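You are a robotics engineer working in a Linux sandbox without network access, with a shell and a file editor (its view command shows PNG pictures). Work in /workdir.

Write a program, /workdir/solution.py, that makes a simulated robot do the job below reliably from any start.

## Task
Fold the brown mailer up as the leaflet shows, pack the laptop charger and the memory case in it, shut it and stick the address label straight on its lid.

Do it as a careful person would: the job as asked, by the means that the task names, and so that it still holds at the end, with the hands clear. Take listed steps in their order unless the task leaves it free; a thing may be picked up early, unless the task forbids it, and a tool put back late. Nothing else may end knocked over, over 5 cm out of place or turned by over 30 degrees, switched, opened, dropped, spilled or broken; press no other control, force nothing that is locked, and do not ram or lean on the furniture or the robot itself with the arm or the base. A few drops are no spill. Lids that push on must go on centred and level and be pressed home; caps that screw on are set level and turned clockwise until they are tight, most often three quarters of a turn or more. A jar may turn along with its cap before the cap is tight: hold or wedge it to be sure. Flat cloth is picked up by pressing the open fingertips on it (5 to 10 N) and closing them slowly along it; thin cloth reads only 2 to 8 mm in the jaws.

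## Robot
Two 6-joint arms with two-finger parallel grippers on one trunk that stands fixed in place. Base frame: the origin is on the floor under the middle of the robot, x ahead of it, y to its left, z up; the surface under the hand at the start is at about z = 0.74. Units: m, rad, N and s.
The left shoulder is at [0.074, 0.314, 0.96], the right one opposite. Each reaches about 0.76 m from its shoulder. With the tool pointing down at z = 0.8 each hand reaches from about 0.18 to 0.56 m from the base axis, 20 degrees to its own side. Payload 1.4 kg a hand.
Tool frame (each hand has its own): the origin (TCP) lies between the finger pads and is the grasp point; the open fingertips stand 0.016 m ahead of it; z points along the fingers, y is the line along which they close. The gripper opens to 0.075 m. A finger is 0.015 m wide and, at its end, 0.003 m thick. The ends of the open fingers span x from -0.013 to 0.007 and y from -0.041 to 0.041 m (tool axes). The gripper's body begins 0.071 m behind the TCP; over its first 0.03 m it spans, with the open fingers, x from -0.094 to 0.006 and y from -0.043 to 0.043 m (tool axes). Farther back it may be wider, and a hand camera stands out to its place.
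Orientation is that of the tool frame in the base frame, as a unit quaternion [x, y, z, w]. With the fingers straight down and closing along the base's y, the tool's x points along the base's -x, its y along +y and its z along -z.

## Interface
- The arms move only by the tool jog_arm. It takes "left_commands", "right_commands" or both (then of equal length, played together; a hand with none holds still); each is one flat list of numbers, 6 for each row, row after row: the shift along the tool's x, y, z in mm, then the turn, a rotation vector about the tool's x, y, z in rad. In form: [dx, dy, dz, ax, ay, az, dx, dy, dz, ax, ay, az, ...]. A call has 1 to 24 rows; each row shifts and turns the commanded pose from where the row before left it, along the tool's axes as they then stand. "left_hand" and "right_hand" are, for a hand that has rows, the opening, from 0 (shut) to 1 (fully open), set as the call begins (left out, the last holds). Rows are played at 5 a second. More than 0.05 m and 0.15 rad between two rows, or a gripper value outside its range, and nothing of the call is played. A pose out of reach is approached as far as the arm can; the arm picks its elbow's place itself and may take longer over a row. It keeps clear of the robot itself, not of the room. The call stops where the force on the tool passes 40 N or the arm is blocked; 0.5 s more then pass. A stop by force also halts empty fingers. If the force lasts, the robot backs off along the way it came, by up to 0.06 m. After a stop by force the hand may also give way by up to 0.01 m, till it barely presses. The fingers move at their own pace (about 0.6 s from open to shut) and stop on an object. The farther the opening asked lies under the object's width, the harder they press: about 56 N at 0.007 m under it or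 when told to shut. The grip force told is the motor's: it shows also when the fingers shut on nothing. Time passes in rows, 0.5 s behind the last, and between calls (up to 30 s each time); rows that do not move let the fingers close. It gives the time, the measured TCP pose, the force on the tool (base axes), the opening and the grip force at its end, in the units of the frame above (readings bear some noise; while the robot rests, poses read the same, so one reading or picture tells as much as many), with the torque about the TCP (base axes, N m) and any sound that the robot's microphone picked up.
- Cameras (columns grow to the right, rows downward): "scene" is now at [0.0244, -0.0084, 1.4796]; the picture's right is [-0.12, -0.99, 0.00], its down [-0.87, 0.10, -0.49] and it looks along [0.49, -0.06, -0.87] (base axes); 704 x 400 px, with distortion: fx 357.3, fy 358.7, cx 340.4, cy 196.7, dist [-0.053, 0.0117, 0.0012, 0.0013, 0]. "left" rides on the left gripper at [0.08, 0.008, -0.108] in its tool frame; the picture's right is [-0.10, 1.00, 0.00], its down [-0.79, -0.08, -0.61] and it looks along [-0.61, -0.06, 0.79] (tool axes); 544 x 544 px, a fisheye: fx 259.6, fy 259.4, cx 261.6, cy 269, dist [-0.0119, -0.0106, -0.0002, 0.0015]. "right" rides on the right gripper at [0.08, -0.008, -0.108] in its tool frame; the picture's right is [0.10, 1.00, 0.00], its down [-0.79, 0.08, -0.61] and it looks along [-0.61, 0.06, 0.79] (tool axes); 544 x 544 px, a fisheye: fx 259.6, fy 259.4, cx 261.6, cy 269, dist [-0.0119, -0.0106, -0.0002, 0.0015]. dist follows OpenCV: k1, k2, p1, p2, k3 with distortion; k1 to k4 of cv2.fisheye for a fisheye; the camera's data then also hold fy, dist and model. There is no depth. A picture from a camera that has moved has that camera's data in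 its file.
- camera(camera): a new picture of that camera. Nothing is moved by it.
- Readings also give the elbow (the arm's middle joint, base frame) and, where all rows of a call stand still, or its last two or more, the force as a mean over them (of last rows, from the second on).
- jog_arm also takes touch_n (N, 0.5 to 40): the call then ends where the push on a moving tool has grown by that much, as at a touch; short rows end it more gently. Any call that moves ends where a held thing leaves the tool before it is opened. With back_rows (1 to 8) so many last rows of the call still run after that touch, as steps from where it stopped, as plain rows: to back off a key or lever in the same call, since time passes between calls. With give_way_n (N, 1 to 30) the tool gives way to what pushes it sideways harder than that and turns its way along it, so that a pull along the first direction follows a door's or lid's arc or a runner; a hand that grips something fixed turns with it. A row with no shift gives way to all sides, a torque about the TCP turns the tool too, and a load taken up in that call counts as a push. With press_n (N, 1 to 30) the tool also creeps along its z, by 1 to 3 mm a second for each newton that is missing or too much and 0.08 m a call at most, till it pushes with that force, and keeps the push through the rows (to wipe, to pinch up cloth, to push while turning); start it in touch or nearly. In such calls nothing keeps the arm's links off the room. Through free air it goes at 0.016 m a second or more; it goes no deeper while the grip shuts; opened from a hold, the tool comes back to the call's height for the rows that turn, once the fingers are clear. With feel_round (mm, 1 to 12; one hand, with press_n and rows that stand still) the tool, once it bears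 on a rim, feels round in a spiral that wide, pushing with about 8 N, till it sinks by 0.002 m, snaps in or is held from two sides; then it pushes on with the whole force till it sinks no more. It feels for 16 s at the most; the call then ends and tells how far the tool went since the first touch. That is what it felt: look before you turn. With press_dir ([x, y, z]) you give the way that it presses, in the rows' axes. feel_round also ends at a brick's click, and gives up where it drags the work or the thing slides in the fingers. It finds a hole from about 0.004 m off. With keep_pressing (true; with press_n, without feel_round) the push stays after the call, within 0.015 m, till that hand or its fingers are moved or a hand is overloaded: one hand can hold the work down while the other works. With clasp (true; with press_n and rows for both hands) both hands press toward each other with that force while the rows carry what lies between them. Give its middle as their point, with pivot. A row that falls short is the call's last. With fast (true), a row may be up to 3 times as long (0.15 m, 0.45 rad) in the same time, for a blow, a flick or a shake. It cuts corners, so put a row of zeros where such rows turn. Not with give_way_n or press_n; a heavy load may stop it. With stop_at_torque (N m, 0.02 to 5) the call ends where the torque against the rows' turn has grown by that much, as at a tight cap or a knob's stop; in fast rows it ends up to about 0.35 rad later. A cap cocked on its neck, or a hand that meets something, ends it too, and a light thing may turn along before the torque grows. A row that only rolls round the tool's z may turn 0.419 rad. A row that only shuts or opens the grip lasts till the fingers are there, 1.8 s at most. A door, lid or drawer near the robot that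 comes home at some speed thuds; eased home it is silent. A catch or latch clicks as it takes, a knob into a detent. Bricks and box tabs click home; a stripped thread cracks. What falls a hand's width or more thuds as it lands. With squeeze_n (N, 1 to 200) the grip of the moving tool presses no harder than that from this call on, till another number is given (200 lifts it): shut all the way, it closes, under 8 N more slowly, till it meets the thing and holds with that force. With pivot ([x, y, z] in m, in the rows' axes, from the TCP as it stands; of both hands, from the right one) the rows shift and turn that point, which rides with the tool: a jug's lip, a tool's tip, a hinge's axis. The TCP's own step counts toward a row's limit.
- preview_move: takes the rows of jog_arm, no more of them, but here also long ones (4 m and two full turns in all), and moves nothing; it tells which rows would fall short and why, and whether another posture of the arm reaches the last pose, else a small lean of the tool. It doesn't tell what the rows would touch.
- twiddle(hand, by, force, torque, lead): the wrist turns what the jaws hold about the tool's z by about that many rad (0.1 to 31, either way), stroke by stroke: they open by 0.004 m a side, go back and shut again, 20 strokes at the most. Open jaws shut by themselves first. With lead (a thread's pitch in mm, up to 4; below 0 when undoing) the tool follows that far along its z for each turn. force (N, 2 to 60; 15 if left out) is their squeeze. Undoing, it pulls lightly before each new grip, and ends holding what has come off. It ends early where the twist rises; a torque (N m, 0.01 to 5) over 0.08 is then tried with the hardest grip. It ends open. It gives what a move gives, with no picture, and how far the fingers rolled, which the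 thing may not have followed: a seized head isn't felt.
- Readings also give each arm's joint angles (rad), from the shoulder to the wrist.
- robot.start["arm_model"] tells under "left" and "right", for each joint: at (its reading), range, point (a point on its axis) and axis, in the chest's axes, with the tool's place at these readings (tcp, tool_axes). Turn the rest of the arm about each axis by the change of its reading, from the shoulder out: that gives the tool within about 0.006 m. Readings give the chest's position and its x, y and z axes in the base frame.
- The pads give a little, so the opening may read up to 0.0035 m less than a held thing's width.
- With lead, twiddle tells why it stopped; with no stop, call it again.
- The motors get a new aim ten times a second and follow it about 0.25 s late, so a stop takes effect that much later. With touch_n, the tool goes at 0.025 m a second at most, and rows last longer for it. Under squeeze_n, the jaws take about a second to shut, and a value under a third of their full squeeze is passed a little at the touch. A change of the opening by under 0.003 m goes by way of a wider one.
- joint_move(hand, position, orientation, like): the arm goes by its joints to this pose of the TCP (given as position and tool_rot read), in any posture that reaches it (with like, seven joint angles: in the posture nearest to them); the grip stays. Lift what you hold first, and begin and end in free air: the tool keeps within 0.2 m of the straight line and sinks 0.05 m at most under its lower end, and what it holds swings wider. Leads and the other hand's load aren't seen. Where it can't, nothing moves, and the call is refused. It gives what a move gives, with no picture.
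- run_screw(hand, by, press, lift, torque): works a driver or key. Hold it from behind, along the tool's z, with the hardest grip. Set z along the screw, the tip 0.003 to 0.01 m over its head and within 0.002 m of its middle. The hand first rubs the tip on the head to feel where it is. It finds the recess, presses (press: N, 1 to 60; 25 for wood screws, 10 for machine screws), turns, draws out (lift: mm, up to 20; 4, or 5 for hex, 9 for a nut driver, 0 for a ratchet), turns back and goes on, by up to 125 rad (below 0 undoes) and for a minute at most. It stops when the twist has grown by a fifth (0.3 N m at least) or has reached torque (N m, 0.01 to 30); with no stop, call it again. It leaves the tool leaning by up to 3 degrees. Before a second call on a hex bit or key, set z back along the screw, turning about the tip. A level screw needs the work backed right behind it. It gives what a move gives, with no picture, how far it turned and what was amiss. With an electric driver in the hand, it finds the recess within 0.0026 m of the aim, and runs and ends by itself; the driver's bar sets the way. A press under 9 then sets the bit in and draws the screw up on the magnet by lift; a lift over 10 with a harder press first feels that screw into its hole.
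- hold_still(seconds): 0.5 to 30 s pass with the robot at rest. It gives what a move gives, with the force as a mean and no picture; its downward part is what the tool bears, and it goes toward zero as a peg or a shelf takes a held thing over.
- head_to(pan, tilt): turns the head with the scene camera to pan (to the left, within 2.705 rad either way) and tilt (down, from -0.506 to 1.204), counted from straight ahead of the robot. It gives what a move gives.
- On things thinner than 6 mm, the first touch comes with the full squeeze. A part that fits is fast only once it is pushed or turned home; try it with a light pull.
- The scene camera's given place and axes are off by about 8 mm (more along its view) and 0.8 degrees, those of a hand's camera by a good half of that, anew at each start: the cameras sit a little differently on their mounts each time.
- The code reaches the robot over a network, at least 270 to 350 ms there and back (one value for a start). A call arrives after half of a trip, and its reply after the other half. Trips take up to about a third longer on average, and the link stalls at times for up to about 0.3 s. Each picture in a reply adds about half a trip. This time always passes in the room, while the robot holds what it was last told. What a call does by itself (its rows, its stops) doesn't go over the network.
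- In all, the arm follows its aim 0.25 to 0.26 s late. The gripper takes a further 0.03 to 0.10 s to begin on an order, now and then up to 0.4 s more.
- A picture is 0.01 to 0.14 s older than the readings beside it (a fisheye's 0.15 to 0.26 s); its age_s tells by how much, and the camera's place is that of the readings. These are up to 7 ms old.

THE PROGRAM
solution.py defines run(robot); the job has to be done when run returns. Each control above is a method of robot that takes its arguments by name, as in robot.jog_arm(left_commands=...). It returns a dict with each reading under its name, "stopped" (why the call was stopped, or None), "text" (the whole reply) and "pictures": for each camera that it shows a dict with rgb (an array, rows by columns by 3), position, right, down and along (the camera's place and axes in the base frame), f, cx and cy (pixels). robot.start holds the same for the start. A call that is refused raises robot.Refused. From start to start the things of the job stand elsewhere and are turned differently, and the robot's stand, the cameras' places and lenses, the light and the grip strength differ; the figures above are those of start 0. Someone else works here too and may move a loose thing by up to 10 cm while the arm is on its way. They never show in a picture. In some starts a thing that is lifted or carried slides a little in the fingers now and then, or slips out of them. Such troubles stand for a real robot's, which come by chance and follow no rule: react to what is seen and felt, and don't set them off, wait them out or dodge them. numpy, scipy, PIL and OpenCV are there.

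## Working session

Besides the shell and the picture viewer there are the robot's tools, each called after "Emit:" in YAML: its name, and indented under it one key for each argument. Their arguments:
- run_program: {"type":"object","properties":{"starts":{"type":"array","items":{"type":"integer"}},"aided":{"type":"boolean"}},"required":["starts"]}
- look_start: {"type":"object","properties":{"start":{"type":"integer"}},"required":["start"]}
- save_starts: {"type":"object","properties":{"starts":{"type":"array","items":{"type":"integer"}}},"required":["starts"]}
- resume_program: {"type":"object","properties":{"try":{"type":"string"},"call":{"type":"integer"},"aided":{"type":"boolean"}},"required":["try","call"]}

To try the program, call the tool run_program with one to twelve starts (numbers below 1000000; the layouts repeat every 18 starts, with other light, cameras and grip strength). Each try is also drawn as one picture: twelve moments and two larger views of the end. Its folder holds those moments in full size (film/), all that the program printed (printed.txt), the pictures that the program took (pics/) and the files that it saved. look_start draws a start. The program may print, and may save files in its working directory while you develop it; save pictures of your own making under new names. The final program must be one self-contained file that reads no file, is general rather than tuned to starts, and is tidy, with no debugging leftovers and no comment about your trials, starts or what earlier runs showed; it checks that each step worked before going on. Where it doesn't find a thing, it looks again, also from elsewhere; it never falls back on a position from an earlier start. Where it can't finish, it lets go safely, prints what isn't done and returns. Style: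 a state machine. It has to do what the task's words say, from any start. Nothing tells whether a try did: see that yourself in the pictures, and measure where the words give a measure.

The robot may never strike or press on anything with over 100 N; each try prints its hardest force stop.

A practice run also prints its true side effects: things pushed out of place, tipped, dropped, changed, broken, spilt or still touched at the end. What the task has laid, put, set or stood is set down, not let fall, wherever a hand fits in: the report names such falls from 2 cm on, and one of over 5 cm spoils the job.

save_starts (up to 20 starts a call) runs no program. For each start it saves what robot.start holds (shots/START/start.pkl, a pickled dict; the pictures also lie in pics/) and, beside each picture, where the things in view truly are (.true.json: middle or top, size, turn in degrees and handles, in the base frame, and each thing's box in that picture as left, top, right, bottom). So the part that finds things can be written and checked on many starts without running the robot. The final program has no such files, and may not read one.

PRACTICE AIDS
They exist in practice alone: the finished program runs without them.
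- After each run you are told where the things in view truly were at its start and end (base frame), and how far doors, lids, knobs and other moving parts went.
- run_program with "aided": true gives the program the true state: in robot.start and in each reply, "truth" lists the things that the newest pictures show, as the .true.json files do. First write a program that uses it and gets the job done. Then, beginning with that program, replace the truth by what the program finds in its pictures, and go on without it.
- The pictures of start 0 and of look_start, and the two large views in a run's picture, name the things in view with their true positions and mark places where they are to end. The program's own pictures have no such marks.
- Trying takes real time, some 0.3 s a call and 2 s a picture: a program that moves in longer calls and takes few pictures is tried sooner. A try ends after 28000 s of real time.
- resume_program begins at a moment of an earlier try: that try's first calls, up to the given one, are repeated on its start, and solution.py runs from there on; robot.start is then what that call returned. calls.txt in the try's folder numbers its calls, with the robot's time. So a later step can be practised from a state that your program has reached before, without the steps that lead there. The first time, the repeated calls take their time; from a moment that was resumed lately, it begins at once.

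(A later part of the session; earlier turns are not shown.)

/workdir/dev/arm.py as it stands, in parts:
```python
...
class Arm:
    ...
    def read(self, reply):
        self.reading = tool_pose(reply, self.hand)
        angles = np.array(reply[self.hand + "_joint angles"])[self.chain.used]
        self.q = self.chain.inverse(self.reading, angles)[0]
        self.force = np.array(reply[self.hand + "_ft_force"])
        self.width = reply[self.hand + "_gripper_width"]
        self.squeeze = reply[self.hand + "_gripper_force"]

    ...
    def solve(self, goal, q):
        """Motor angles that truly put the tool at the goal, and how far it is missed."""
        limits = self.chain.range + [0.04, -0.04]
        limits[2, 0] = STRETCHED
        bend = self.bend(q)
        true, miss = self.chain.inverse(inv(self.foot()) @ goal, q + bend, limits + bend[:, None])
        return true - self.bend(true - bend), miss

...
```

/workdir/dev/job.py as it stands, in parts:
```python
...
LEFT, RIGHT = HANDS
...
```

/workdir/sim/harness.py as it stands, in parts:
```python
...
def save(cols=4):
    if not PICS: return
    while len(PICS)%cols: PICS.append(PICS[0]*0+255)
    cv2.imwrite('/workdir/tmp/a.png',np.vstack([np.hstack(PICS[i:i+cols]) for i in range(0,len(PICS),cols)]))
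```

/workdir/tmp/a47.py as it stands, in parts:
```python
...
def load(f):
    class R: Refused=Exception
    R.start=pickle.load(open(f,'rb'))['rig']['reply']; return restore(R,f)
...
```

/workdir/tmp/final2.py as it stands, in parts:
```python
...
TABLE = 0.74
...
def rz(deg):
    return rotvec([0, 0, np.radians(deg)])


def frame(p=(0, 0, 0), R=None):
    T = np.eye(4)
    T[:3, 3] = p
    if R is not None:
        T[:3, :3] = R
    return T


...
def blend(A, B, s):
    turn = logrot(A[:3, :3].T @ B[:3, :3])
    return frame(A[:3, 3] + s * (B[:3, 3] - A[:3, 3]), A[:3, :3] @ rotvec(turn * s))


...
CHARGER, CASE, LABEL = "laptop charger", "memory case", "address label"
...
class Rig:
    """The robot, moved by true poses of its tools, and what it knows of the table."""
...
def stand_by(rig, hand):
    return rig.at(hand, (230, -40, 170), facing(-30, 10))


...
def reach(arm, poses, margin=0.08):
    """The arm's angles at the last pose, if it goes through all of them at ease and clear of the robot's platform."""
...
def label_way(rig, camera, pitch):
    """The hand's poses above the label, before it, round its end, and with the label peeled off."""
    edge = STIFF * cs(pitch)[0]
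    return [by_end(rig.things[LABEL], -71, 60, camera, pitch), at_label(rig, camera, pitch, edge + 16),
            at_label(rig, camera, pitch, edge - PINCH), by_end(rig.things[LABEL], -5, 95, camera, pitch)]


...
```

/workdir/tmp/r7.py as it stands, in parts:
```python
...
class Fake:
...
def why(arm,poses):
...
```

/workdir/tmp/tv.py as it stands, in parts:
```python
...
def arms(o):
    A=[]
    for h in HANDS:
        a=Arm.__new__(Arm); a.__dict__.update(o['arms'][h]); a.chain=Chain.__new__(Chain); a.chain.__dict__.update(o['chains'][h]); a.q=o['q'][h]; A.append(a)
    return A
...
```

View /workdir/tmp/a.png

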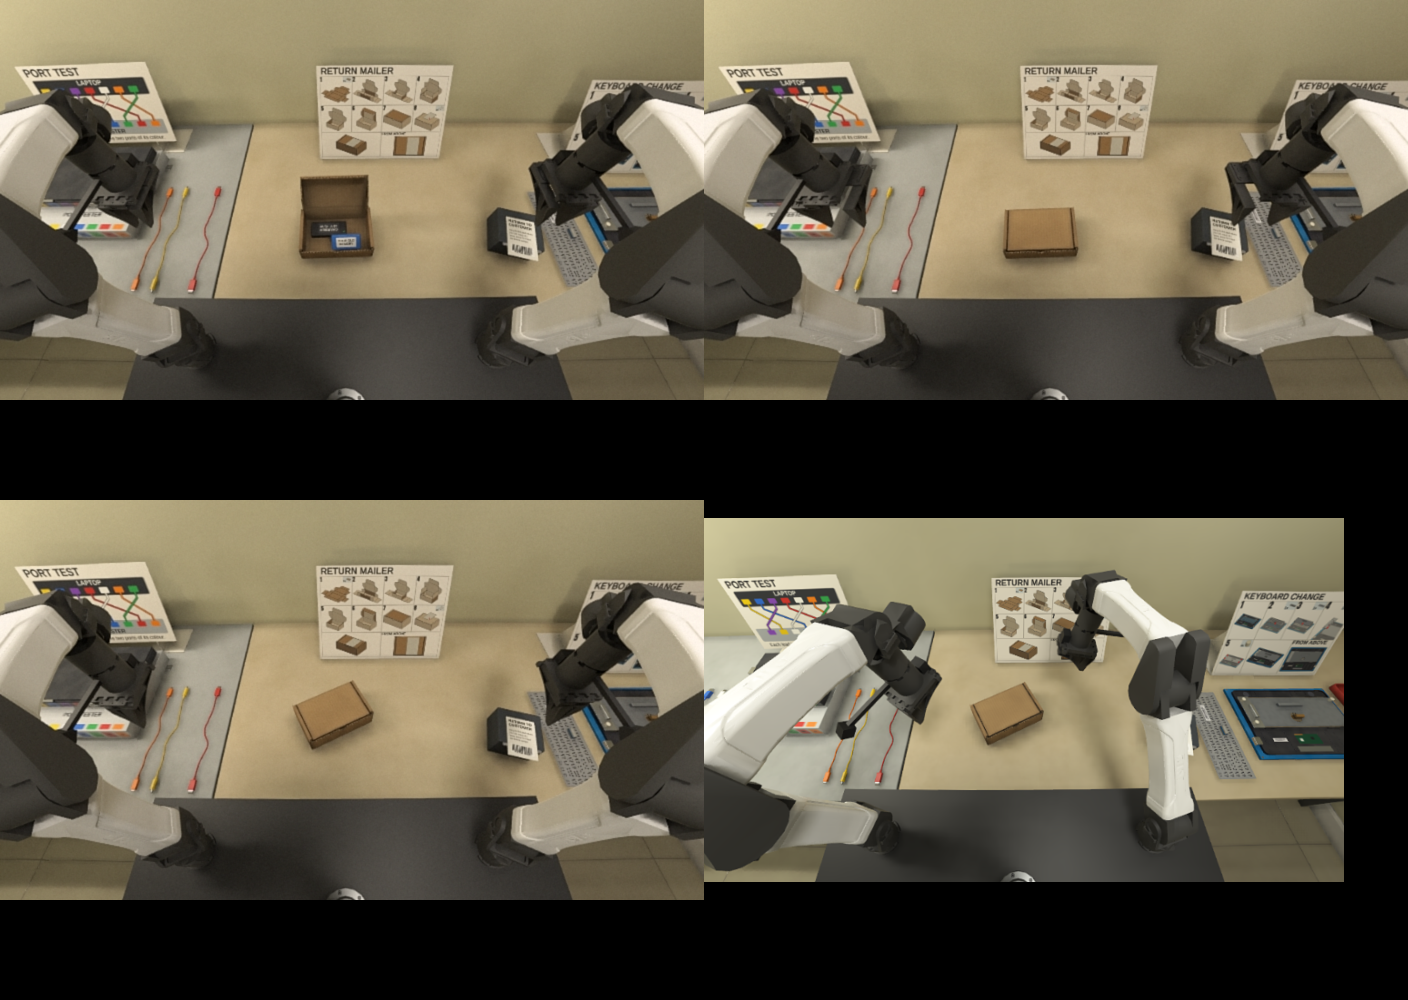

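```bash
cd /workdir; cat > tmp/r8.py <<'E'
exec(open('tmp/r7.py').read().split('for n in (7,187)')[0])
import os
print(type(pickle.load(open('tmp/err187.pkl','rb'))), pickle.load(open('tmp/err187.pkl','rb')))
for bx,yaw in ((0.35,-90),(0.36,-84),(0.42,-75),(0.42,-60)):
    rig=Rig(Fake(187)); rig.box=frame([bx,0.02,TABLE],rz(yaw)); 
    arm=rig.arms[RIGHT]
    q=arm.aimed
    sb=stand_by(rig,RIGHT); st=arm.goal
    for s in np.linspace(0,1,9): q=arm.solve(blend(st,sb,s),q)[0]
    print('standby',yaw,sb[:3,3]*1000,q*57.3)
    arm.aimed=q
    for ly in (-105,-110,-114):
        rig.things[LABEL]=frame([0.322,-0.479,0.815],rz(ly))
        for p in (42,52,60):
            print(ly,p,reach(arm,label_way(rig,0,p),0.05) is not None,*why(arm,label_way(rig,0,p)))
E
python3 tmp/r8.py; sed -n 1,87p dev/arm.py | grep -n "class Arm" -A50; cat tmp/recal.py; sed -n 1,88p dev/look.py
```

```text
<class 'dict'> {'left': array([ 0.,  0.,  0.,  0.,  0., -0.,  0.,  0.,  0.,  0., -0.,  0., -0., -0., -0., -0.,  0., -0., -0.,  0., -0., -0.]), 'right': array([-0.,  0., -0., -0., -0.,  0.,  0., -0.,  0.,  0.,  0.,  0., -0., -0.,  0.,  0., -0., -0., -0.,  0., -0., -0.])}
standby -90 [ 310. -212.  926.] [ 20.   4. 112.  61.  81. -40.]
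-105 42 False ['0/0 j2:0.06', '3/3 j2:0.04', 'P3/2 j2:0.04', '0/0 j5:0.24'] [ -36.  -30.  159.    6.   75. -104.]
-105 52 True ['0/0 j5:0.10', '0/0 j5:0.17', '0/0 j2:0.17', '0/0 j5:0.23'] [ -33.  -24.  148.   19.   79. -105.]
-105 60 True ['0/0 j5:0.13', '0/0 j5:0.20', '0/0 j5:0.22', '0/0 j5:0.24'] [ -31.  -19.  140.   29.   82. -104.]
-110 42 False ['0/0 j2:0.04', '4/4 j2:0.04', 'P4/3 j2:0.04', '0/0 j2:0.28'] [-31. -30. 159.   4.  82. -98.]
-110 52 True ['0/0 j2:0.20', '0/0 j2:0.17', '0/0 j2:0.17', '0/0 j5:0.35'] [-30. -24. 149.  18.  84. -98.]
-110 60 True ['0/0 j5:0.29', '0/0 j2:0.33', '0/0 j2:0.31', '0/0 j5:0.35'] [-29. -18. 140.  28.  86. -98.]
-114 42 False ['P1/1 j2:0.04', '4/4 j2:0.04', '4/3 j2:0.04', '0/0 j2:0.28'] [-28. -30. 159.   3.  87. -93.]
-114 52 True ['0/0 j2:0.19', '0/0 j2:0.17', '0/0 j2:0.17', '0/0 j5:0.44'] [-27. -24. 148.  17.  88. -93.]
-114 60 True ['0/0 j2:0.33', '0/0 j2:0.33', '0/0 j2:0.32', '0/0 j5:0.44'] [-27. -18. 140.  28.  88. -93.]
standby -84 [ 345. -215.  926.] [ 17.  11. 104.  63.  80. -48.]
-105 42 False ['0/0 j2:0.06', '3/3 j2:0.04', 'P3/2 j2:0.04', '0/0 j5:0.24'] [ -36.  -30.  159.    6.   75. -104.]
-105 52 True ['0/0 j5:0.10', '0/0 j5:0.17', '0/0 j2:0.17', '0/0 j5:0.23'] [ -33.  -24.  148.   19.   79. -105.]
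-105 60 True ['0/0 j5:0.13', '0/0 j5:0.20', '0/0 j5:0.22', '0/0 j5:0.24'] [ -31.  -19.  140.   29.   82. -104.]
-110 42 False ['0/0 j2:0.04', '4/4 j2:0.04', 'P4/3 j2:0.04', '0/0 j2:0.28'] [-31. -30. 159.   4.  82. -98.]
-110 52 True ['0/0 j2:0.20', '0/0 j2:0.17', '0/0 j2:0.17', '0/0 j5:0.35'] [-30. -24. 149.  18.  84. -98.]
-110 60 True ['0/0 j5:0.29', '0/0 j2:0.33', '0/0 j2:0.31', '0/0 j5:0.35'] [-29. -18. 140.  28.  86. -98.]
-114 42 False ['P1/1 j2:0.04', '4/4 j2:0.04', '4/3 j2:0.04', '0/0 j2:0.28'] [-28. -30. 159.   3.  87. -93.]
-114 52 True ['0/0 j2:0.19', '0/0 j2:0.17', '0/0 j2:0.17', '0/0 j5:0.44'] [-27. -24. 148.  17.  88. -93.]
-114 60 True ['0/0 j2:0.33', '0/0 j2:0.33', '0/0 j2:0.32', '0/0 j5:0.44'] [-27. -18. 140.  28.  88. -93.]
standby -75 [ 442. -214.  926.] [ 14.  32.  74.  74.  80. -61.]
-105 42 False ['0/0 j2:0.06', '3/3 j2:0.04', 'P3/2 j2:0.04', '0/0 j5:0.24'] [ -36.  -30.  159.    6.   75. -104.]
-105 52 True ['0/0 j5:0.10', '0/0 j5:0.17', '0/0 j2:0.17', '0/0 j5:0.23'] [ -33.  -24.  148.   19.   79. -105.]
-105 60 True ['0/0 j5:0.13', '0/0 j5:0.20', '0/0 j5:0.22', '0/0 j5:0.24'] [ -31.  -19.  140.   29.   82. -104.]
-110 42 False ['0/0 j2:0.04', '4/4 j2:0.04', 'P4/3 j2:0.04', '0/0 j2:0.28'] [-31. -30. 159.   4.  82. -98.]
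-110 52 True ['0/0 j2:0.20', '0/0 j2:0.17', '0/0 j2:0.17', '0/0 j5:0.35'] [-30. -24. 149.  18.  84. -98.]
-110 60 True ['0/0 j5:0.29', '0/0 j2:0.33', '0/0 j2:0.31', '0/0 j5:0.35'] [-29. -18. 140.  28.  86. -98.]
-114 42 False ['P1/1 j2:0.04', '4/4 j2:0.04', '4/3 j2:0.04', '0/0 j2:0.28'] [-28. -30. 159.   3.  87. -93.]
-114 52 True ['0/0 j2:0.19', '0/0 j2:0.17', '0/0 j2:0.17', '0/0 j5:0.44'] [-27. -24. 148.  17.  88. -93.]
-114 60 True ['0/0 j2:0.33', '0/0 j2:0.33', '0/0 j2:0.32', '0/0 j5:0.44'] [-27. -18. 140.  28.  88. -93.]
standby -60 [ 502. -201.  926.] [ 15.  49.  47.  86.  80. -76.]
-105 42 False ['0/0 j2:0.06', '3/3 j2:0.04', 'P3/2 j2:0.04', '0/0 j5:0.24'] [ -36.  -30.  159.    6.   75. -104.]
-105 52 True ['0/0 j5:0.10', '0/0 j5:0.17', '0/0 j2:0.17', '0/0 j5:0.23'] [ -33.  -24.  148.   19.   79. -105.]
-105 60 True ['0/0 j5:0.13', '0/0 j5:0.20', '0/0 j5:0.22', '0/0 j5:0.24'] [ -31.  -19.  140.   29.   82. -104.]
-110 42 False ['0/0 j2:0.04', '4/4 j2:0.04', 'P4/3 j2:0.04', '0/0 j2:0.28'] [-31. -30. 159.   4.  82. -98.]
-110 52 True ['0/0 j2:0.20', '0/0 j2:0.17', '0/0 j2:0.17', '0/0 j5:0.35'] [-30. -24. 149.  18.  84. -98.]
-110 60 True ['0/0 j5:0.29', '0/0 j2:0.33', '0/0 j2:0.31', '0/0 j5:0.35'] [-29. -18. 140.  28.  86. -98.]
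-114 42 False ['P1/1 j2:0.04', '4/4 j2:0.04', '4/3 j2:0.04', '0/0 j2:0.28'] [-28. -30. 159.   3.  87. -93.]
-114 52 True ['0/0 j2:0.19', '0/0 j2:0.17', '0/0 j2:0.17', '0/0 j5:0.44'] [-27. -24. 148.  17.  88. -93.]
-114 60 True ['0/0 j2:0.33', '0/0 j2:0.33', '0/0 j2:0.32', '0/0 j5:0.44'] [-27. -18. 140.  28.  88. -93.]
16:class Arm:
17-    """One arm: the pose last commanded, and a model of how the true pose differs from the one read."""
18-
19-    def __init__(self, start, hand):
20-        self.hand = hand
21-        self.side = 1 if hand == "left" else -1
22-        self.chain = Chain(start, hand)
23-        self.errors = np.zeros(22)      # joint offsets (6), compliances (4), the camera's seat (6), the arm's foot (6)
24-        self.ahead = self.chain.inverse(frame([0.4, 0.3 * self.side, 0.85], DOWN), self.chain.at)[0]
25-        self.seat = inv(tool_pose(start, hand)) @ Picture(start["pictures"][hand]).pose
26-        self.read(start)
27-        self.rest()
28-
29-    def rest(self):
30-        """The command lies where the arm is."""
31-        self.command, self.aimed, self.lead = self.reading, self.q, np.zeros(6)
32-
33-    def hangs_free(self):
34-        """In free air the arm rests where it was aimed. If it does not, a stop has shifted the command."""
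35-        gap = inv(self.chain.forward(self.aimed)[0]) @ self.reading
36-        if np.linalg.norm(gap[:3, 3]) > 0.0028 or np.linalg.norm(logrot(gap[:3, :3])) > 0.016:
37-            say('resync', self.hand, gap[:3, 3] * 1000)
38-            self.command, self.aimed = self.chain.forward(self.q + self.lead)[0], self.q
39-
40-    def leading(self, angles):
41-        """Commands that run ahead of these angles by as much as friction holds the joints back."""
42-        commands = []
43-        for q in angles:
44-            self.lead = np.clip(self.lead + 6 * (q - self.aimed), -FRICTION / STIFFNESS, FRICTION / STIFFNESS)
45-            self.aimed = q
46-            commands.append(q + self.lead)
47-        return commands
48-
49-    def read(self, reply):
50-        self.reading = tool_pose(reply, self.hand)
51-        angles = np.array(reply[self.hand + "_joint angles"])[self.chain.used]
52-        self.q = self.chain.inverse(self.reading, angles)[0]
53-        self.force = np.array(reply[self.hand + "_ft_force"])
54-        self.width = reply[self.hand + "_gripper_width"]
55-        self.squeeze = reply[self.hand + "_gripper_force"]
56-
57-    def loads(self, q):
58-        """Torque of the arm's own weight about each joint."""
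59-        T, points, axes = self.chain.forward(q)
60-        masses = [(1, 1.5, (points[1] + points[2]) / 2), (2, 1.0, (points[2] + points[3]) / 2),
61-                  (3, 0.5, points[4]), (5, 1.0, apply(T, [-0.044, 0, -0.11]))]
62-        torque = np.zeros(6)
63-        for last, mass, at in masses:
64-            arm = at - points[:last + 1]
65-            torque[:last + 1] += 9.81 * mass * (axes[:last + 1, 1] * arm[:, 0] - axes[:last + 1, 0] * arm[:, 1])
66-        return torque
import sys,json,glob,pickle; sys.path.insert(0,'/workdir'); sys.path.insert(0,'/workdir/tmp')
import solution as S
from solution import *
from sc import pic
np.set_printoptions(precision=2,suppress=True,linewidth=200)
class R: pass
def go(run,n):
    r=R(); r.start=pickle.load(open(f'shots/{n}/start.pkl','rb'))
    rig=Rig(r)
    fs=sorted(glob.glob(f'runs/{run}_start{n}/pics/*.png'))[3:]
    k=next(i for i,f in enumerate(fs) if 'scene' not in f and 'left' in f and 'left' in fs[i+6] and 'right' in fs[i+7])
    scenes=[f for f in fs[:k] if 'scene' in f]
    p=pic(scenes[0]); rig.box=find_blank(p); print('first',rig.box[:3,3],settle_camera(rig,p,(100,100,20)),rig.box[:3,3],yaw_of(rig.box), rig.seat[:3,3]*1000)
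    p=pic(scenes[-1]); b=find_blank(p)
    fit=fit_mailer(p,p.pose@rig.seat,b,rig.folds,leeway(rig.folds),[PLATFORM]); rig.box=fit.pose; print('look',fit.pose[:3,3],yaw_of(fit.pose),fit.quality)
    shots=[]
    for f in fs[k:k+14]:
        h='left' if 'left' in f else 'right'; arm=rig.arms[h]; P=pic(f)
        T=P.pose@inv(arm.seat); q=arm.chain.inverse(T,arm.ahead); 
        (x,y,z),yaw,pitch,roll=SHOWINGS[len(shots)%7]; s=arm.side
        pose = frame([rig.box[0, 3] + x, rig.box[1, 3] + s * y, z], rz(s * yaw) @ ry(pitch) @ rx(-s * roll) @ DOWN)
        q0=arm.q if len(shots)%7==0 else shots[-1][1]
        for t in np.linspace(0,1,12)[1:]:
            q0=arm.chain.inverse(blend(arm.chain.forward(q0)[0],T,t),q0)[0]
        shots.append((arm,q0,P))
    for rnd in range(3):
        fits=[(arm,q,*fit_blank(P,inv(rig.box)@arm.camera_pose(q))) for arm,q,P in shots]
        print('shares',np.array([f[4] for f in fits]))
        views=[f[:4] for f in fits if f[4]>0.45]
        rig.box,mis=calibrate(rig.arms,rig.box,views)
        print(' mis',mis,'box',rig.box[:3,3]*1000,yaw_of(rig.box))
    for h,a in rig.arms.items(): print(h,a.errors*1000)
    p=pic(fs[k+14]); b=find_blank(p); print('after',b[:3,3],off_by(b,rig.box), fit_blank(p,inv(rig.box)@p.pose@rig.seat)[2], settle_camera(rig,p,(0.3,0.3,0.1)), rig.seat[:3,3]*1000)
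    return rig,shots
if __name__=='__main__':
    for n in sys.argv[1:]:
        print('=====',n); rig,shots=go('077',n)
        pickle.dump({h:a.errors for h,a in rig.arms.items()},open(f'tmp/err{n}.pkl','wb'))


# ---------------------------------------------------------------- looking
SHUT = dict(B=(89, 92), L=(88, 92), T=(86, 90))
AJAR = dict(L=(-10, 78), T=(20, 105))
LOCKED = dict(o=90, t=80, i=100, fe=90, be=90)
VANTAGES = ((0.28, 0.42, 1.0), (0.3, 0.2, 1.0), (0.42, 0.33, 0.97))


def body_of(name, pose, margin=0):
    x, y, z = SIZE[name]
    return apply(pose, block(x + margin, y + margin, 0, z))


def sight(rig, camera="scene"):
    """A new picture, where its camera truly is, and what of the robot stands in its way."""
    picture = rig.picture(camera)
    hidden = [PLATFORM] + [body for h, arm in rig.arms.items() for body in (arm.jaws() if h == camera else arm.bodies())]
    return picture, picture.pose @ rig.seat if camera == "scene" else rig.arms[camera].camera_pose(), hidden


def settle_camera(rig, picture, spread):
    """Fits the scene camera's seat to the flat blank, whose place is known within the spread (mm, mm, degrees)."""
    seen, information, share = fit_blank(picture, inv(rig.box) @ picture.pose @ rig.seat)
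    if share < 0.4:
        return False
    weight = np.linalg.cholesky(information / 4).T
    scale = np.r_[[0.006] * 3, [0.01] * 3, spread]

    def residual(x):
        gap = inv(shifted(rig.box, x[6:]) @ seen) @ picture.pose @ twist(x)
        return np.r_[weight @ np.r_[gap[:3, 3], logrot(gap[:3, :3])], x / scale]

    x = least_squares(residual, np.zeros(9), x_scale=scale).x
    rig.box, rig.seat = shifted(rig.box, x[6:]), twist(x)
    say('seat', share, x[:6] * 1000, x[6:])
    return True


def find_mailer(rig):
    """Finds the flat blank, with the head turned this way and that until it shows."""
    park(rig)
    for pan, tilt in ((0, 1.0), (0.15, 0.9), (-0.15, 1.1)):
        rig.note(rig.robot.head_to(pan=pan, tilt=tilt))
        picture = rig.picture("scene")
        rig.box = find_blank(picture)
        if settle_camera(rig, picture, (100, 100, 20)):
            rig.floor = floor_before(picture, picture.pose @ rig.seat)
            return
    raise Trouble("no flat mailer is to be seen")


def look(rig, *changes, hands=HANDS):
    """Takes the hands away and sees where the mailer is and how it is folded.

    Each change is one guess at what has become of the folds: the ranges that they now lie in.
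    """
    park(rig, hands)
    picture, camera, hidden = rig.seen = sight(rig)
    hidden = hidden + [body_of(LABEL, rig.things[LABEL], 25)]

    def best_from(box):
        return max((fit_mailer(picture, camera, box, rig.folds, {**leeway(rig.folds), **change}, hidden)
                    for change in changes or [{}]), key=lambda fit: fit.score)

    fit = best_from(rig.box)
    if fit.quality < 0.8:
        say('WIDE', fit.quality)
        moves = product((-70, 0, 70), (-70, 0, 70), (-25, 0, 25))
        moved = max((fit_mailer(picture, camera, shifted(rig.box, m), fit.folds, {}, hidden) for m in moves), key=lambda fit: fit.score)
        fit = max(fit, best_from(moved.pose), key=lambda fit: fit.score)
    rig.box, rig.folds = fit.pose, fit.folds
    rig.folds.update({side + n: angle for side in "lr" if rolled(fit.folds, side) for n, angle in LOCKED.items()})
    compare(rig, fit)
    if fit.quality < 0.55:
        raise Trouble("the mailer does not look as it should")


def search(rig, name, picture, camera, hidden):
    """The thing where it was last seen or put, or else the best match anywhere."""
    if name in rig.things:
        fit = fit_thing(picture, camera, colours(picture, camera, hidden), name, rig.things[name], [0], hidden, name == LABEL)
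        if fit.quality > 0.5 or fit.quality > 0.25 and name != LABEL and in_box(rig.box, fit.pose, name):
            return fit.pose
    fit = find_thing(picture, camera, name, hidden)
    return fit.pose if fit.quality > 0.42 else None
```

```bash
cd /workdir; python3 - <<'E'
from PIL import Image, ImageDraw
import glob,os
fs=sorted(glob.glob('runs/080_start209/pics/*scene.png'))[-12:]
out=Image.new('RGB',(4*480,3*420))
for i,f in enumerate(fs):
    c=Image.open(f).crop((255,145,415,285)).resize((480,420),Image.LANCZOS)
    ImageDraw.Draw(c).text((5,5),f[-13:],fill=(255,255,0))
    out.paste(c,((i%4)*480,(i//4)*420))
out.save('tmp/a.png')
E
sed -n 185,243p dev/job.py; cat dev/lid.py
```

```text
        turn = off_by(rig.things[name], rig.box)[1]
        if min(turn, 180 - turn) < 40 and -0.34 < apply(inv(rig.box), rig.things[name][:3, 3])[0] < -0.17:
            pack_item(rig, name)
        else:
            spots = stage(rig, 0), stage(rig, 1)
            move_item(rig, name, max(spots, key=lambda spot: gap(spot, SIZE[name], rig.things[other], SIZE[other])))
        return pack
    return wings


def wings(rig):
    """Folds in the next of the lid's wings, while the other hand holds the front wall."""
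    hand = next((h for h in HANDS if rig.folds[h[0] + "w"] < 84), None)
    if hand is None:
        return flap
    wing = hand[0] + "w"
    ready(rig)
    hold_wall(rig, OTHER[hand], rig.place)
    if rig.folds[wing] < 40:
        bend_wing(rig, hand, rig.folds[wing])
    look(rig, {wing: (0, 97), "L": (-20, 10)}, hands=[hand])
    if rig.folds[wing] > 35:
        ready(rig, [hand])
        flatten_wing(rig, hand)
    release_wall(rig, OTHER[hand])
    look(rig, {wing: (0, 97), "L": (-20, 10)})
    return wings


def flap(rig):
    if rig.folds["T"] > 36:
        return shut
    ready(rig)
    hold_wall(rig, LEFT, rig.place)
    bend_flap(rig, RIGHT)
    release_wall(rig, LEFT)
    look(rig, *(dict(B=(83, 86), L=(-10, -3), T=angles) for angles in ((0, 20), (44, 56))))
    return flap


def shut(rig):
    """One hand holds the box down by its rim while the other brings the lid over and tucks the flap in."""
    if rig.rise < 6:
        return fetch_label
    if rig.rise > 80:
        bring(rig, rig.place, 20, 7)
    ready(rig)
    hold_rim(rig, LEFT)
    if on_rim(rig, LEFT) and rig.rise > 80:
        bend_lid(rig, RIGHT)
        rig.folds.update(B=91, L=24)
    if on_rim(rig, LEFT):
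        tuck_flap(rig, RIGHT)
    else:
        let_go(rig, LEFT, 90)
    look_at_lid(rig)
    return shut




# ---------------------------------------------------------------- the lid
def on_lid(rise, s, x, depth=0.0):
    """The place s along the lid when it stands at that angle over the box, and so far off its inner face."""
    c, n = cs(rise)
    return np.array([x, 68 - s * c - depth * n, 64 + s * n - depth * c])


def on_wing(rise, angle, s, r, off=0.0):
    c, n = cs(angle)
    return on_lid(rise, s, 87.3 + r * c + off * n, r * n - off * c)


def on_flap(rise, angle, x, r, off=0.0):
    c, n = cs(angle)
    return on_lid(rise, 119.7 + r * c + off * n, x, r * n - off * c)


def by_wall(rig, hand, z):
    return rig.at(hand, on_wall(-1, 58, 85, z, 0), rx(5) @ facing(0, 30))


def hold_wall(rig, hand, goal=None, force=12):
    """Pinches the front wall, slides the box to the goal and presses it to the table."""
    rig.move({hand: [by_wall(rig, hand, z) for z in (115, 75, 44)]}, grip={hand: 0.036}, speed=0.15)
    rig.move({hand: [by_wall(rig, hand, 44)]}, grip={hand: 0}, rest=2)
    if goal is not None:
        rig.box = goal
        rig.move({hand: [by_wall(rig, hand, 44)]}, speed=0.05)
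    bear_down(rig, hand, force)
    show(rig, 'wall held', hand)


def release_wall(rig, hand):
    rig.move({hand: [rig.arms[hand].true_pose()]})
    rig.move({hand: [rig.arms[hand].true_pose()]}, grip={hand: 0.03}, rest=1)
    rig.move({hand: [by_wall(rig, hand, 80), by_wall(rig, hand, 115), stand_by(rig, hand)]})


def bend_wing(rig, hand, start=0):
    """Pinches the wing and turns it about its crease."""
    def pose(angle, r=24, s=65):
        return rig.at(hand, on_wing(96, angle, s, r), rx(-6) @ rz(-angle) @ facing(0, 45))

    rig.move({hand: [pose(start, 105, 140), pose(start, 60, 108), pose(start)]}, grip={hand: 0.075})
    rig.move({hand: [pose(start)]}, grip={hand: 0}, rest=3)
    show(rig, 'wing held', hand, pic=True)
    rig.move({hand: [pose(a) for a in np.linspace(start, 108, 10)]}, speed=0.1)
    show(rig, 'wing bent', hand, pic=True)
    rig.move({hand: [pose(a) for a in (95, 80, 65, 52)]}, speed=0.1)
    rig.move({hand: [pose(52)]}, grip={hand: 0.04}, rest=1)
    rig.move({hand: [pose(52, 60, 108), pose(45, 95, 130)]})
    show(rig, 'wing done', hand)


def flatten_wing(rig, hand):
    """With one finger behind the lid, the other sweeps the wing in; pinched flat, it springs back to stand square."""
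    def pose(tip, width, force=0.0):
        return rig.at(hand, tip, rx(-6) @ facing(0, 65), width / 2, (-force, 0, 0))

    rise = rig.rise

    def step(angle, width, force=0.0, r=38):
        rig.move({hand: [pose(on_wing(rise, angle, 72, r, 3), width, force)]}, grip={hand: width / 1000}, speed=0.08)

    rig.move({hand: [pose(on_lid(rise, 100, 190, 26), 56), pose(on_lid(rise, 72, 150, 22), 56)]}, grip={hand: 0.056})
    show(rig, 'beside', hand, pic=True)
    step(55, 56, 0, 28)
    step(85, 56, 3, 32)
    show(rig, 'square', hand)
    for angle, width, force in ((110, 56, 4.5), (128, 46, 4.5), (145, 30, 3.5), (160, 17, 2)):
        step(angle, width, force)
    rig.move({hand: [pose(on_lid(rise, 72, 52, 0), 0)]}, grip={hand: 0}, rest=4)
    show(rig, 'flat', hand, pic=True)
    for angle, width in ((150, 28), (120, 48)):
        step(angle, width)
    rig.move({hand: [pose(on_lid(rise, 72, 110, 36), 56), pose(on_lid(rise, 100, 190, 36), 56), stand_by(rig, hand)]}, grip={hand: 0.056}, speed=0.15)
    show(rig, 'flattened', hand, pic=True)


def bend_flap(rig, hand):
    """Pinches the flap and turns it about its crease."""
    def pose(rise, angle, r=28):
        return rig.at(hand, on_flap(rise, angle, 50 + 0.8 * (r - 28), r), rx(90 - rise + angle) @ facing(0, 48))

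    rig.move({hand: [rig.at(hand, (170, 0, 260), facing(0, 40)), pose(96, 0, 85), pose(96, 0)]}, grip={hand: 0.075})
    rig.move({hand: [pose(96, 0)]}, grip={hand: 0}, rest=3)
    show(rig, 'flap held', hand, pic=True)
    rig.move({hand: [pose(96 + a / 8, a) for a in np.linspace(0, 112, 10)]}, speed=0.1)
    show(rig, 'flap bent', hand, pic=True)
    rig.move({hand: [pose(105, a) for a in (100, 85, 70, 56)]}, speed=0.1)
    rig.move({hand: [pose(105, 56)]}, grip={hand: 0.04}, rest=1)
    rig.move({hand: [pose(105, 56, 85), stand_by(rig, hand)]})
    show(rig, 'flap done', hand)


def hold_rim(rig, hand):
    """Presses on a side wall's top, out of the wing's way: with one tip ahead of it, and one on the wall's outer edge."""
    def pose(x, z):
        return rig.at(hand, (x, -21, z), rz(-7.5) @ facing(0, 56), point=CORNER)

    rig.move({hand: [pose(96, 100)]}, grip={hand: 0.07})
    for aim in (96, 93):
        x = aim
        for z in (78, 72):
            rig.move({hand: [pose(x, z)]}, speed=0.06, rest=2)
            x += 0.8 * (aim - rig.tip(hand, point=CORNER)[0])
        rig.move({hand: [pose(x, z) for z in (68, 65, 62)]}, speed=0.1)
        show(rig, f'rim {rig.tip(hand, point=CORNER)}', hand)
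        bear_down(rig, hand, 16)
        show(rig, f'rim held {rig.tip(hand, 35, CORNER)} {rig.tip(hand, -35, CORNER)}', hand, pic=True)
        if rig.tip(hand, 35, CORNER)[0] < 97 or aim < 96 or not on_rim(rig, hand):
            return
        let_go(rig, hand, 18)


def on_rim(rig, hand):
    return rig.tip(hand, point=CORNER)[2] > 53


def bend_lid(rig, hand):
    """Creases the lid's hinge, so that the lid leans over the box by itself."""
    def pose(rise, s=104, force=0.0):
        return rig.at(hand, on_lid(rise, s, -10, -6), facing(0, 38, 0), push=force * (on_lid(rise, 0, 0, 1) - on_lid(rise, 0, 0)))

    rig.move({hand: [rig.at(hand, (150, 20, 260), facing(0, 38)), pose(100, 190), pose(114, 150), pose(116)]}, grip={hand: 0})
    show(rig, 'behind', hand, pic=True)
    rig.move({hand: [pose(a, force=(100 - a) / 40) for a in (100, 85, 70)]}, speed=0.08)
    show(rig, 'lid 70', hand, OTHER[hand])
    rig.move({hand: [pose(a, force=(100 - a) / 40) for a in (55, 40, 28)]}, speed=0.08)
    show(rig, 'lid bent', hand, OTHER[hand], pic=True)
    rig.move({hand: [pose(a) for a in (45, 60, 75, 88)] + [pose(85, 170)]}, speed=0.15)
    show(rig, 'lid done', hand, pic=True)


# The lid's rise, the flap's angle, and how far along the flap the fingertip lies.
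TUCK = [(45, 80), (43, 94), (42, 107), (41, 111), (39, 113), (33, 111), (26, 107), (20, 104, 33), (16, 102, 25)]


def tuck_flap(rig, hand):
    """One fingertip bends the flap in behind the front wall while the other bears the lid down."""
    def fingers(rise, angle, r=42):
        """The tips' places on the flap and on the lid, whose hinge has come forward with the back wall."""
        return on_flap(rise, angle, -15, r, 1.5) - [0, 7, 0], on_lid(rise, 70, -15, -1.5) - [0, 7, 0]

    def on_flap_alone(rise, angle, force=0.0, lift=0):
        return rig.at(hand, fingers(rise, angle)[0] + [0, 0, lift], facing(0, 30), 35, (0, 0, -force), CORNER)

    def on_top(rise, lean, force, width=75):
        return rig.at(hand, fingers(rise, 0)[1], rx(lean) @ facing(0, 30), -width / 2, (0, 0, -force), CORNER)

    rig.move({hand: [on_flap_alone(rig.rise, 50, lift=40)]}, grip={hand: 0.07})
    show(rig, 'above', hand, pic=True)
    rig.move({hand: [on_flap_alone(*step) for step in ((rig.rise, 50), (58, 55, 0.5), (48, 64, 1.0))]}, speed=0.08)
    show(rig, 'lowered', hand)
    for step in TUCK:
        if not on_rim(rig, OTHER[hand]):
            let_go(rig, hand, 60)
            let_go(rig, OTHER[hand], 90)
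            return
        front, rear = fingers(*step)
        width, lean = np.linalg.norm(rear - front), np.degrees(np.arctan2(*(rear - front)[[2, 1]]))
        pose = rig.at(hand, front, rx(lean) @ facing(0, 30), width / 2, point=CORNER)
        rig.follow(hand, pose, grip={hand: width / 1000}, speed=0.06)
        show(rig, f'{step} {rig.tip(hand, width / 2, CORNER) - front}', hand)
    rig.move({hand: [on_top(14, 6, 5.5, 64)]}, grip={hand: 0.064}, speed=0.06)
    show(rig, 'eased', hand, pic=True)
    let_go(rig, OTHER[hand], 60)
    rig.move({hand: [on_top(8, 0, 6)]}, grip={hand: 0.075}, speed=0.06)
    show(rig, 'down', hand, pic=True)
    rig.move({hand: [on_top(0, 0, 9)]}, speed=0.06, rest=5)
    show(rig, 'shut', hand, pic=True)
    let_go(rig, hand, 60)
    show(rig, 'off', hand, pic=True)


def evenly_lit(rig):
    """Whether the box's top is one flat face. From above, a lid ajar with its flap out has the same outline, but two shades."""
    picture, camera, _ = rig.seen
    view = View(picture, camera, apply(rig.box, [0, 0, 0.064]), 0.15, 0.001)
    bright = sample(tones(picture)[1], view.uv)

    def shade(y):
        patch = slab([(x / 1000, (y + d) / 1000) for x in (-72, -35) for d in (-10, 10)], 0.064, 0.064)
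        return np.median(bright[view.paint(view.blank(), apply(rig.box, patch), 1) > 0])

    say('shades', shade(-30) - shade(40))
    return shade(-30) - shade(40) < 0.03


def look_at_lid(rig):
    look(rig, SHUT, AJAR)
    if rig.rise < 6 and not evenly_lit(rig):
        look(rig, AJAR)
```

View /workdir/tmp/a.png

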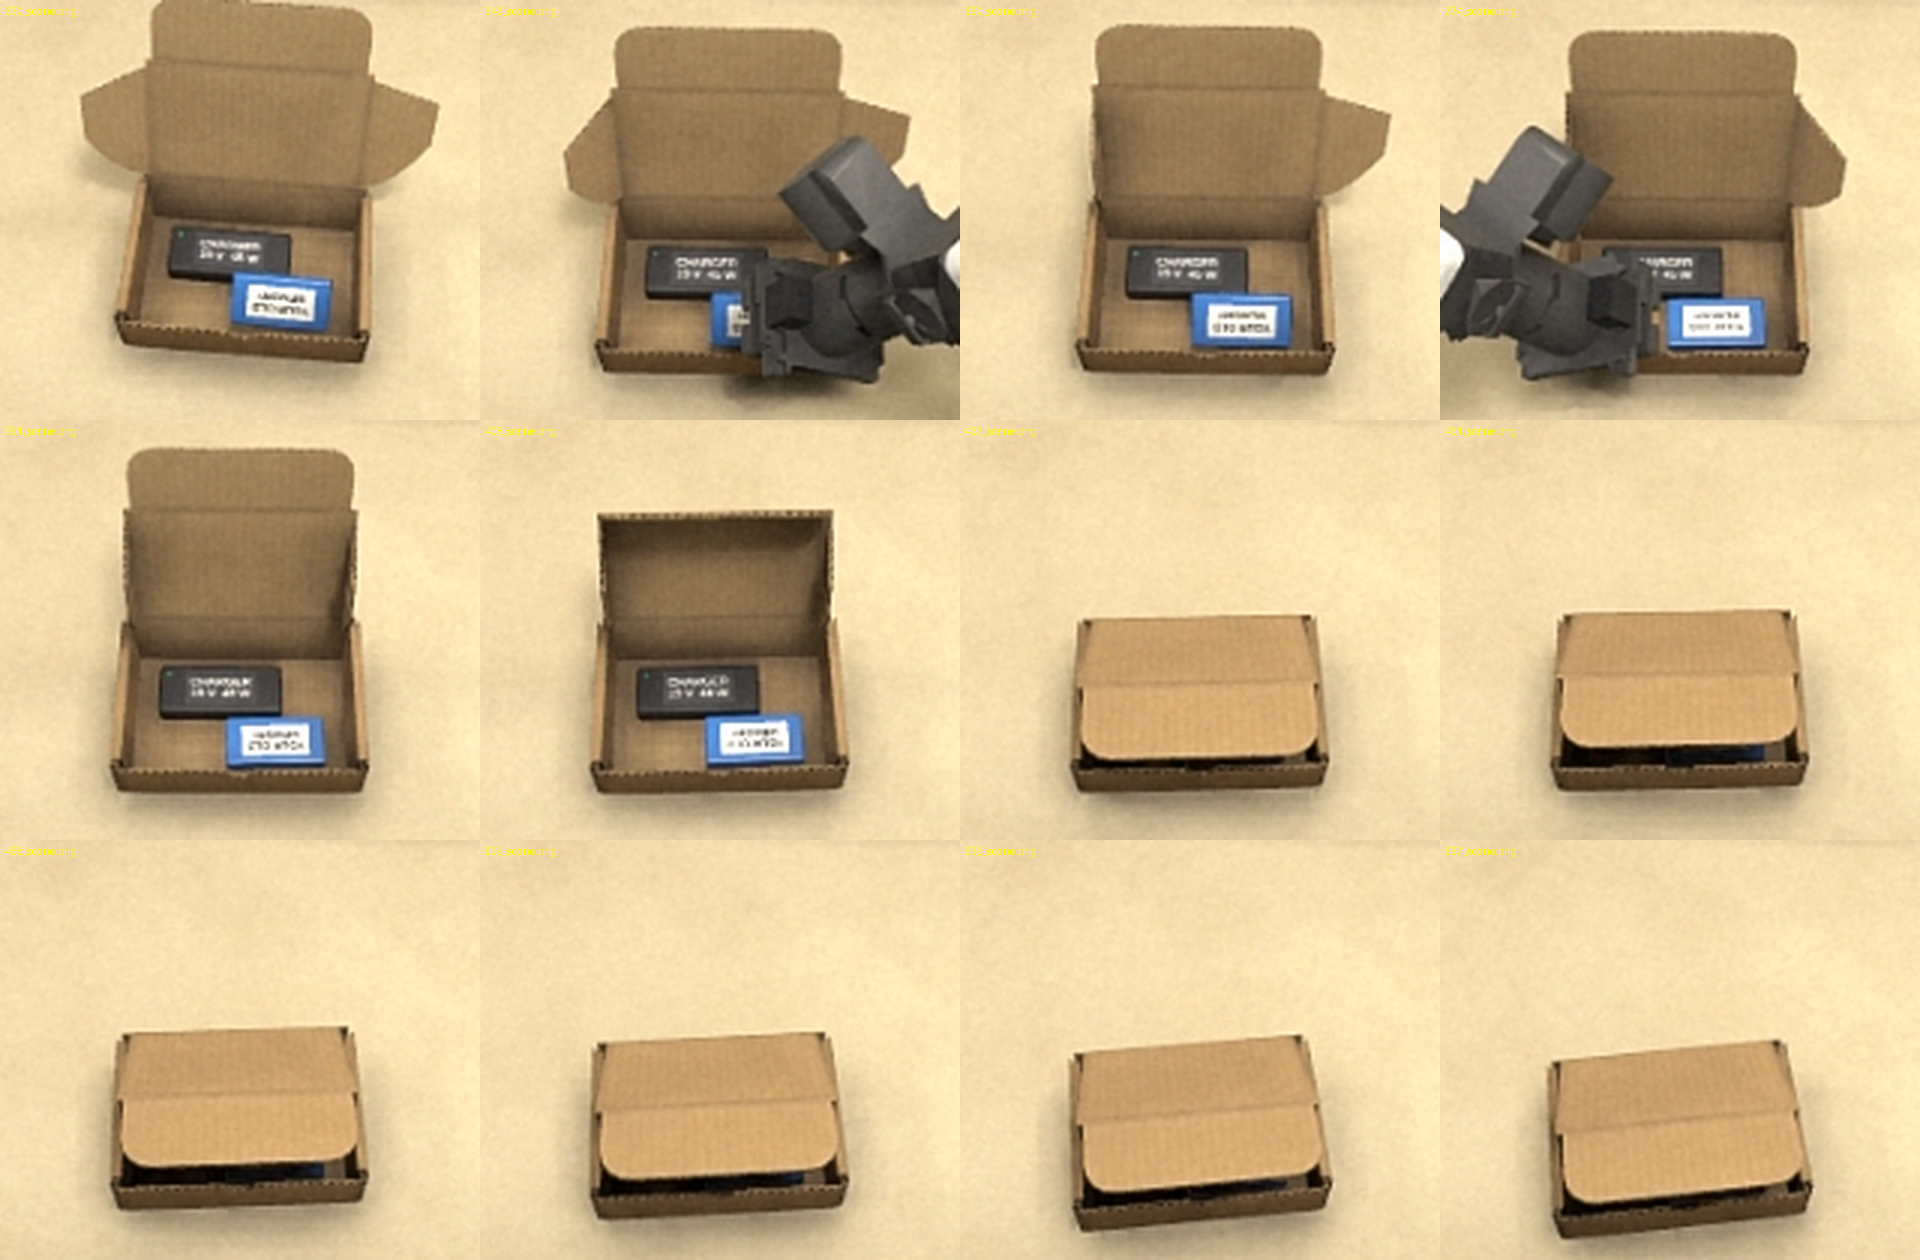

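```bash
cd /workdir; python3 - <<'E'
import re,glob
from PIL import Image, ImageDraw
for n in (209,198,205):
    P=[l for l in open(f'runs/080_start{n}/printed.txt') if 'shutting' in l and ' s:' in l]
    t0=float(P[0].split()[0])
    C=[l.split() for l in open(f'runs/080_start{n}/calls.txt') if re.match(r'\s*\d+ [\d.]+ s',l)]
    T=[(int(c[0]),float(c[1]),c[3]) for c in C]
    print(n,[l.split()[0] for l in P]); s=''
    for a,b in zip(T,T[1:]):
        if t0<=b[1]<t0+(150 if n==209 else 60): s+=(f'{b[1]-a[1]:.1f} ' if b[2]!='camera' else f'CAM{b[0]}\n')
    print(s)
fs=sorted(glob.glob('runs/080_start209/film/*.png')); print(fs)
out=Image.new('RGB',(1920,640))
for i,f in enumerate(fs[-3:]):
    c=Image.open(f).crop((190,80,430,320)).resize((640,640),Image.LANCZOS); out.paste(c,(i*640,0))
out.save('tmp/a.png')
for f in sorted(glob.glob('runs/080_*/printed.txt')): print(f[5:17],sum('shutting the lid\n' in l for l in open(f)),end='; ')
E
grep -n "def follow" -A16 dev/rig.py
```

```text
209 ['893', '948', '994', '1042', '1089', '1135']
4.1 2.8 1.7 1.5 1.5 1.3 4.4 2.1 2.1 2.5 1.3 2.5 1.6 1.5 1.2 1.6 1.8 1.9 1.8 1.4 1.8 1.3 1.7 1.3 2.3 1.6 4.2 CAM398
5.3 2.7 1.7 1.5 1.5 1.3 2.5 3.1 1.3 1.3 1.3 1.6 1.6 1.8 1.8 1.3 1.8 1.5 1.7 1.3 2.4 1.7 4.4 CAM422
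6.3 2.8 1.6 1.5 1.6 1.3 2.4 3.0 1.5 1.3 1.3 1.6 1.6 1.8 1.3 1.3 1.9 1.5 1.7 1.3 2.3 1.9 4.4 CAM446

198 ['891', '947']
3.1 CAM378
3.7 2.7 1.8 1.4 1.5 1.3 4.4 2.0 2.1 2.5 1.2 2.6 1.4 1.5 1.5 1.6 1.6 1.9 1.8 1.6 1.7 2.1 1.7 1.3 2.3 1.8 4.3 CAM406

205 ['920', '976']
3.1 CAM385
3.8 2.7 1.7 1.5 1.5 1.4 4.3 2.1 2.2 2.5 1.3 2.5 1.5 1.5 1.3 1.4 1.6 1.8 1.4 1.6 1.8 2.1 1.9 1.3 2.3 1.8 4.4 CAM413

['runs/080_start209/film/00_0s.png', 'runs/080_start209/film/01_59s.png', 'runs/080_start209/film/02_104s.png', 'runs/080_start209/film/03_187s.png', 'runs/080_start209/film/04_261s.png', 'runs/080_start209/film/05_426s.png', 'runs/080_start209/film/06_512s.png', 'runs/080_start209/film/07_658s.png', 'runs/080_start209/film/08_748s.png', 'runs/080_start209/film/09_948s.png', 'runs/080_start209/film/10_1089s.png', 'runs/080_start209/film/11_1193s.png']
080_start198 2; 080_start200 2; 080_start201 2; 080_start204 2; 080_start205 2; 080_start206 2; 080_start208 2; 080_start209 6; 080_start211 2; 080_start212 2; 080_start213 2; 080_start214 2; 109:    def follow(self, hand, pose, **options):
110-        """Moves on to the pose against a springy load, aiming past it by as much as the arm has given way so far."""
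111-        arm = self.arms[hand]
112-        aim = arm.solve(pose, arm.aimed)[0] + np.clip(arm.aimed - arm.q, -YIELD, YIELD)
113-        return self.move({hand: [arm.true_pose(aim)]}, **options)
114-
115-    def smoothed(self, angles, rest):
116-        """The rows of angles with long steps split up, and rows at rest added."""
117-        rows = {h: q[:1] for h, q in angles.items()}
118-        for steps in zip(*(zip(q, q[1:]) for q in angles.values())):
119-            gaps = [inv(self.arms[h].chain.forward(a)[0]) @ self.arms[h].chain.forward(b)[0] for h, (a, b) in zip(angles, steps)]
120-            n = 1 + int(max(max(np.linalg.norm(g[:3, 3]) / 0.04, np.linalg.norm(logrot(g[:3, :3])) / 0.12) for g in gaps))
121-            for h, (a, b) in zip(angles, steps):
122-                rows[h] += list(np.linspace(a, b, n + 1)[1:])
123-        return {h: q + q[-1:] * rest for h, q in rows.items()}
124-
125-    def play(self, angles, grip, options):
```

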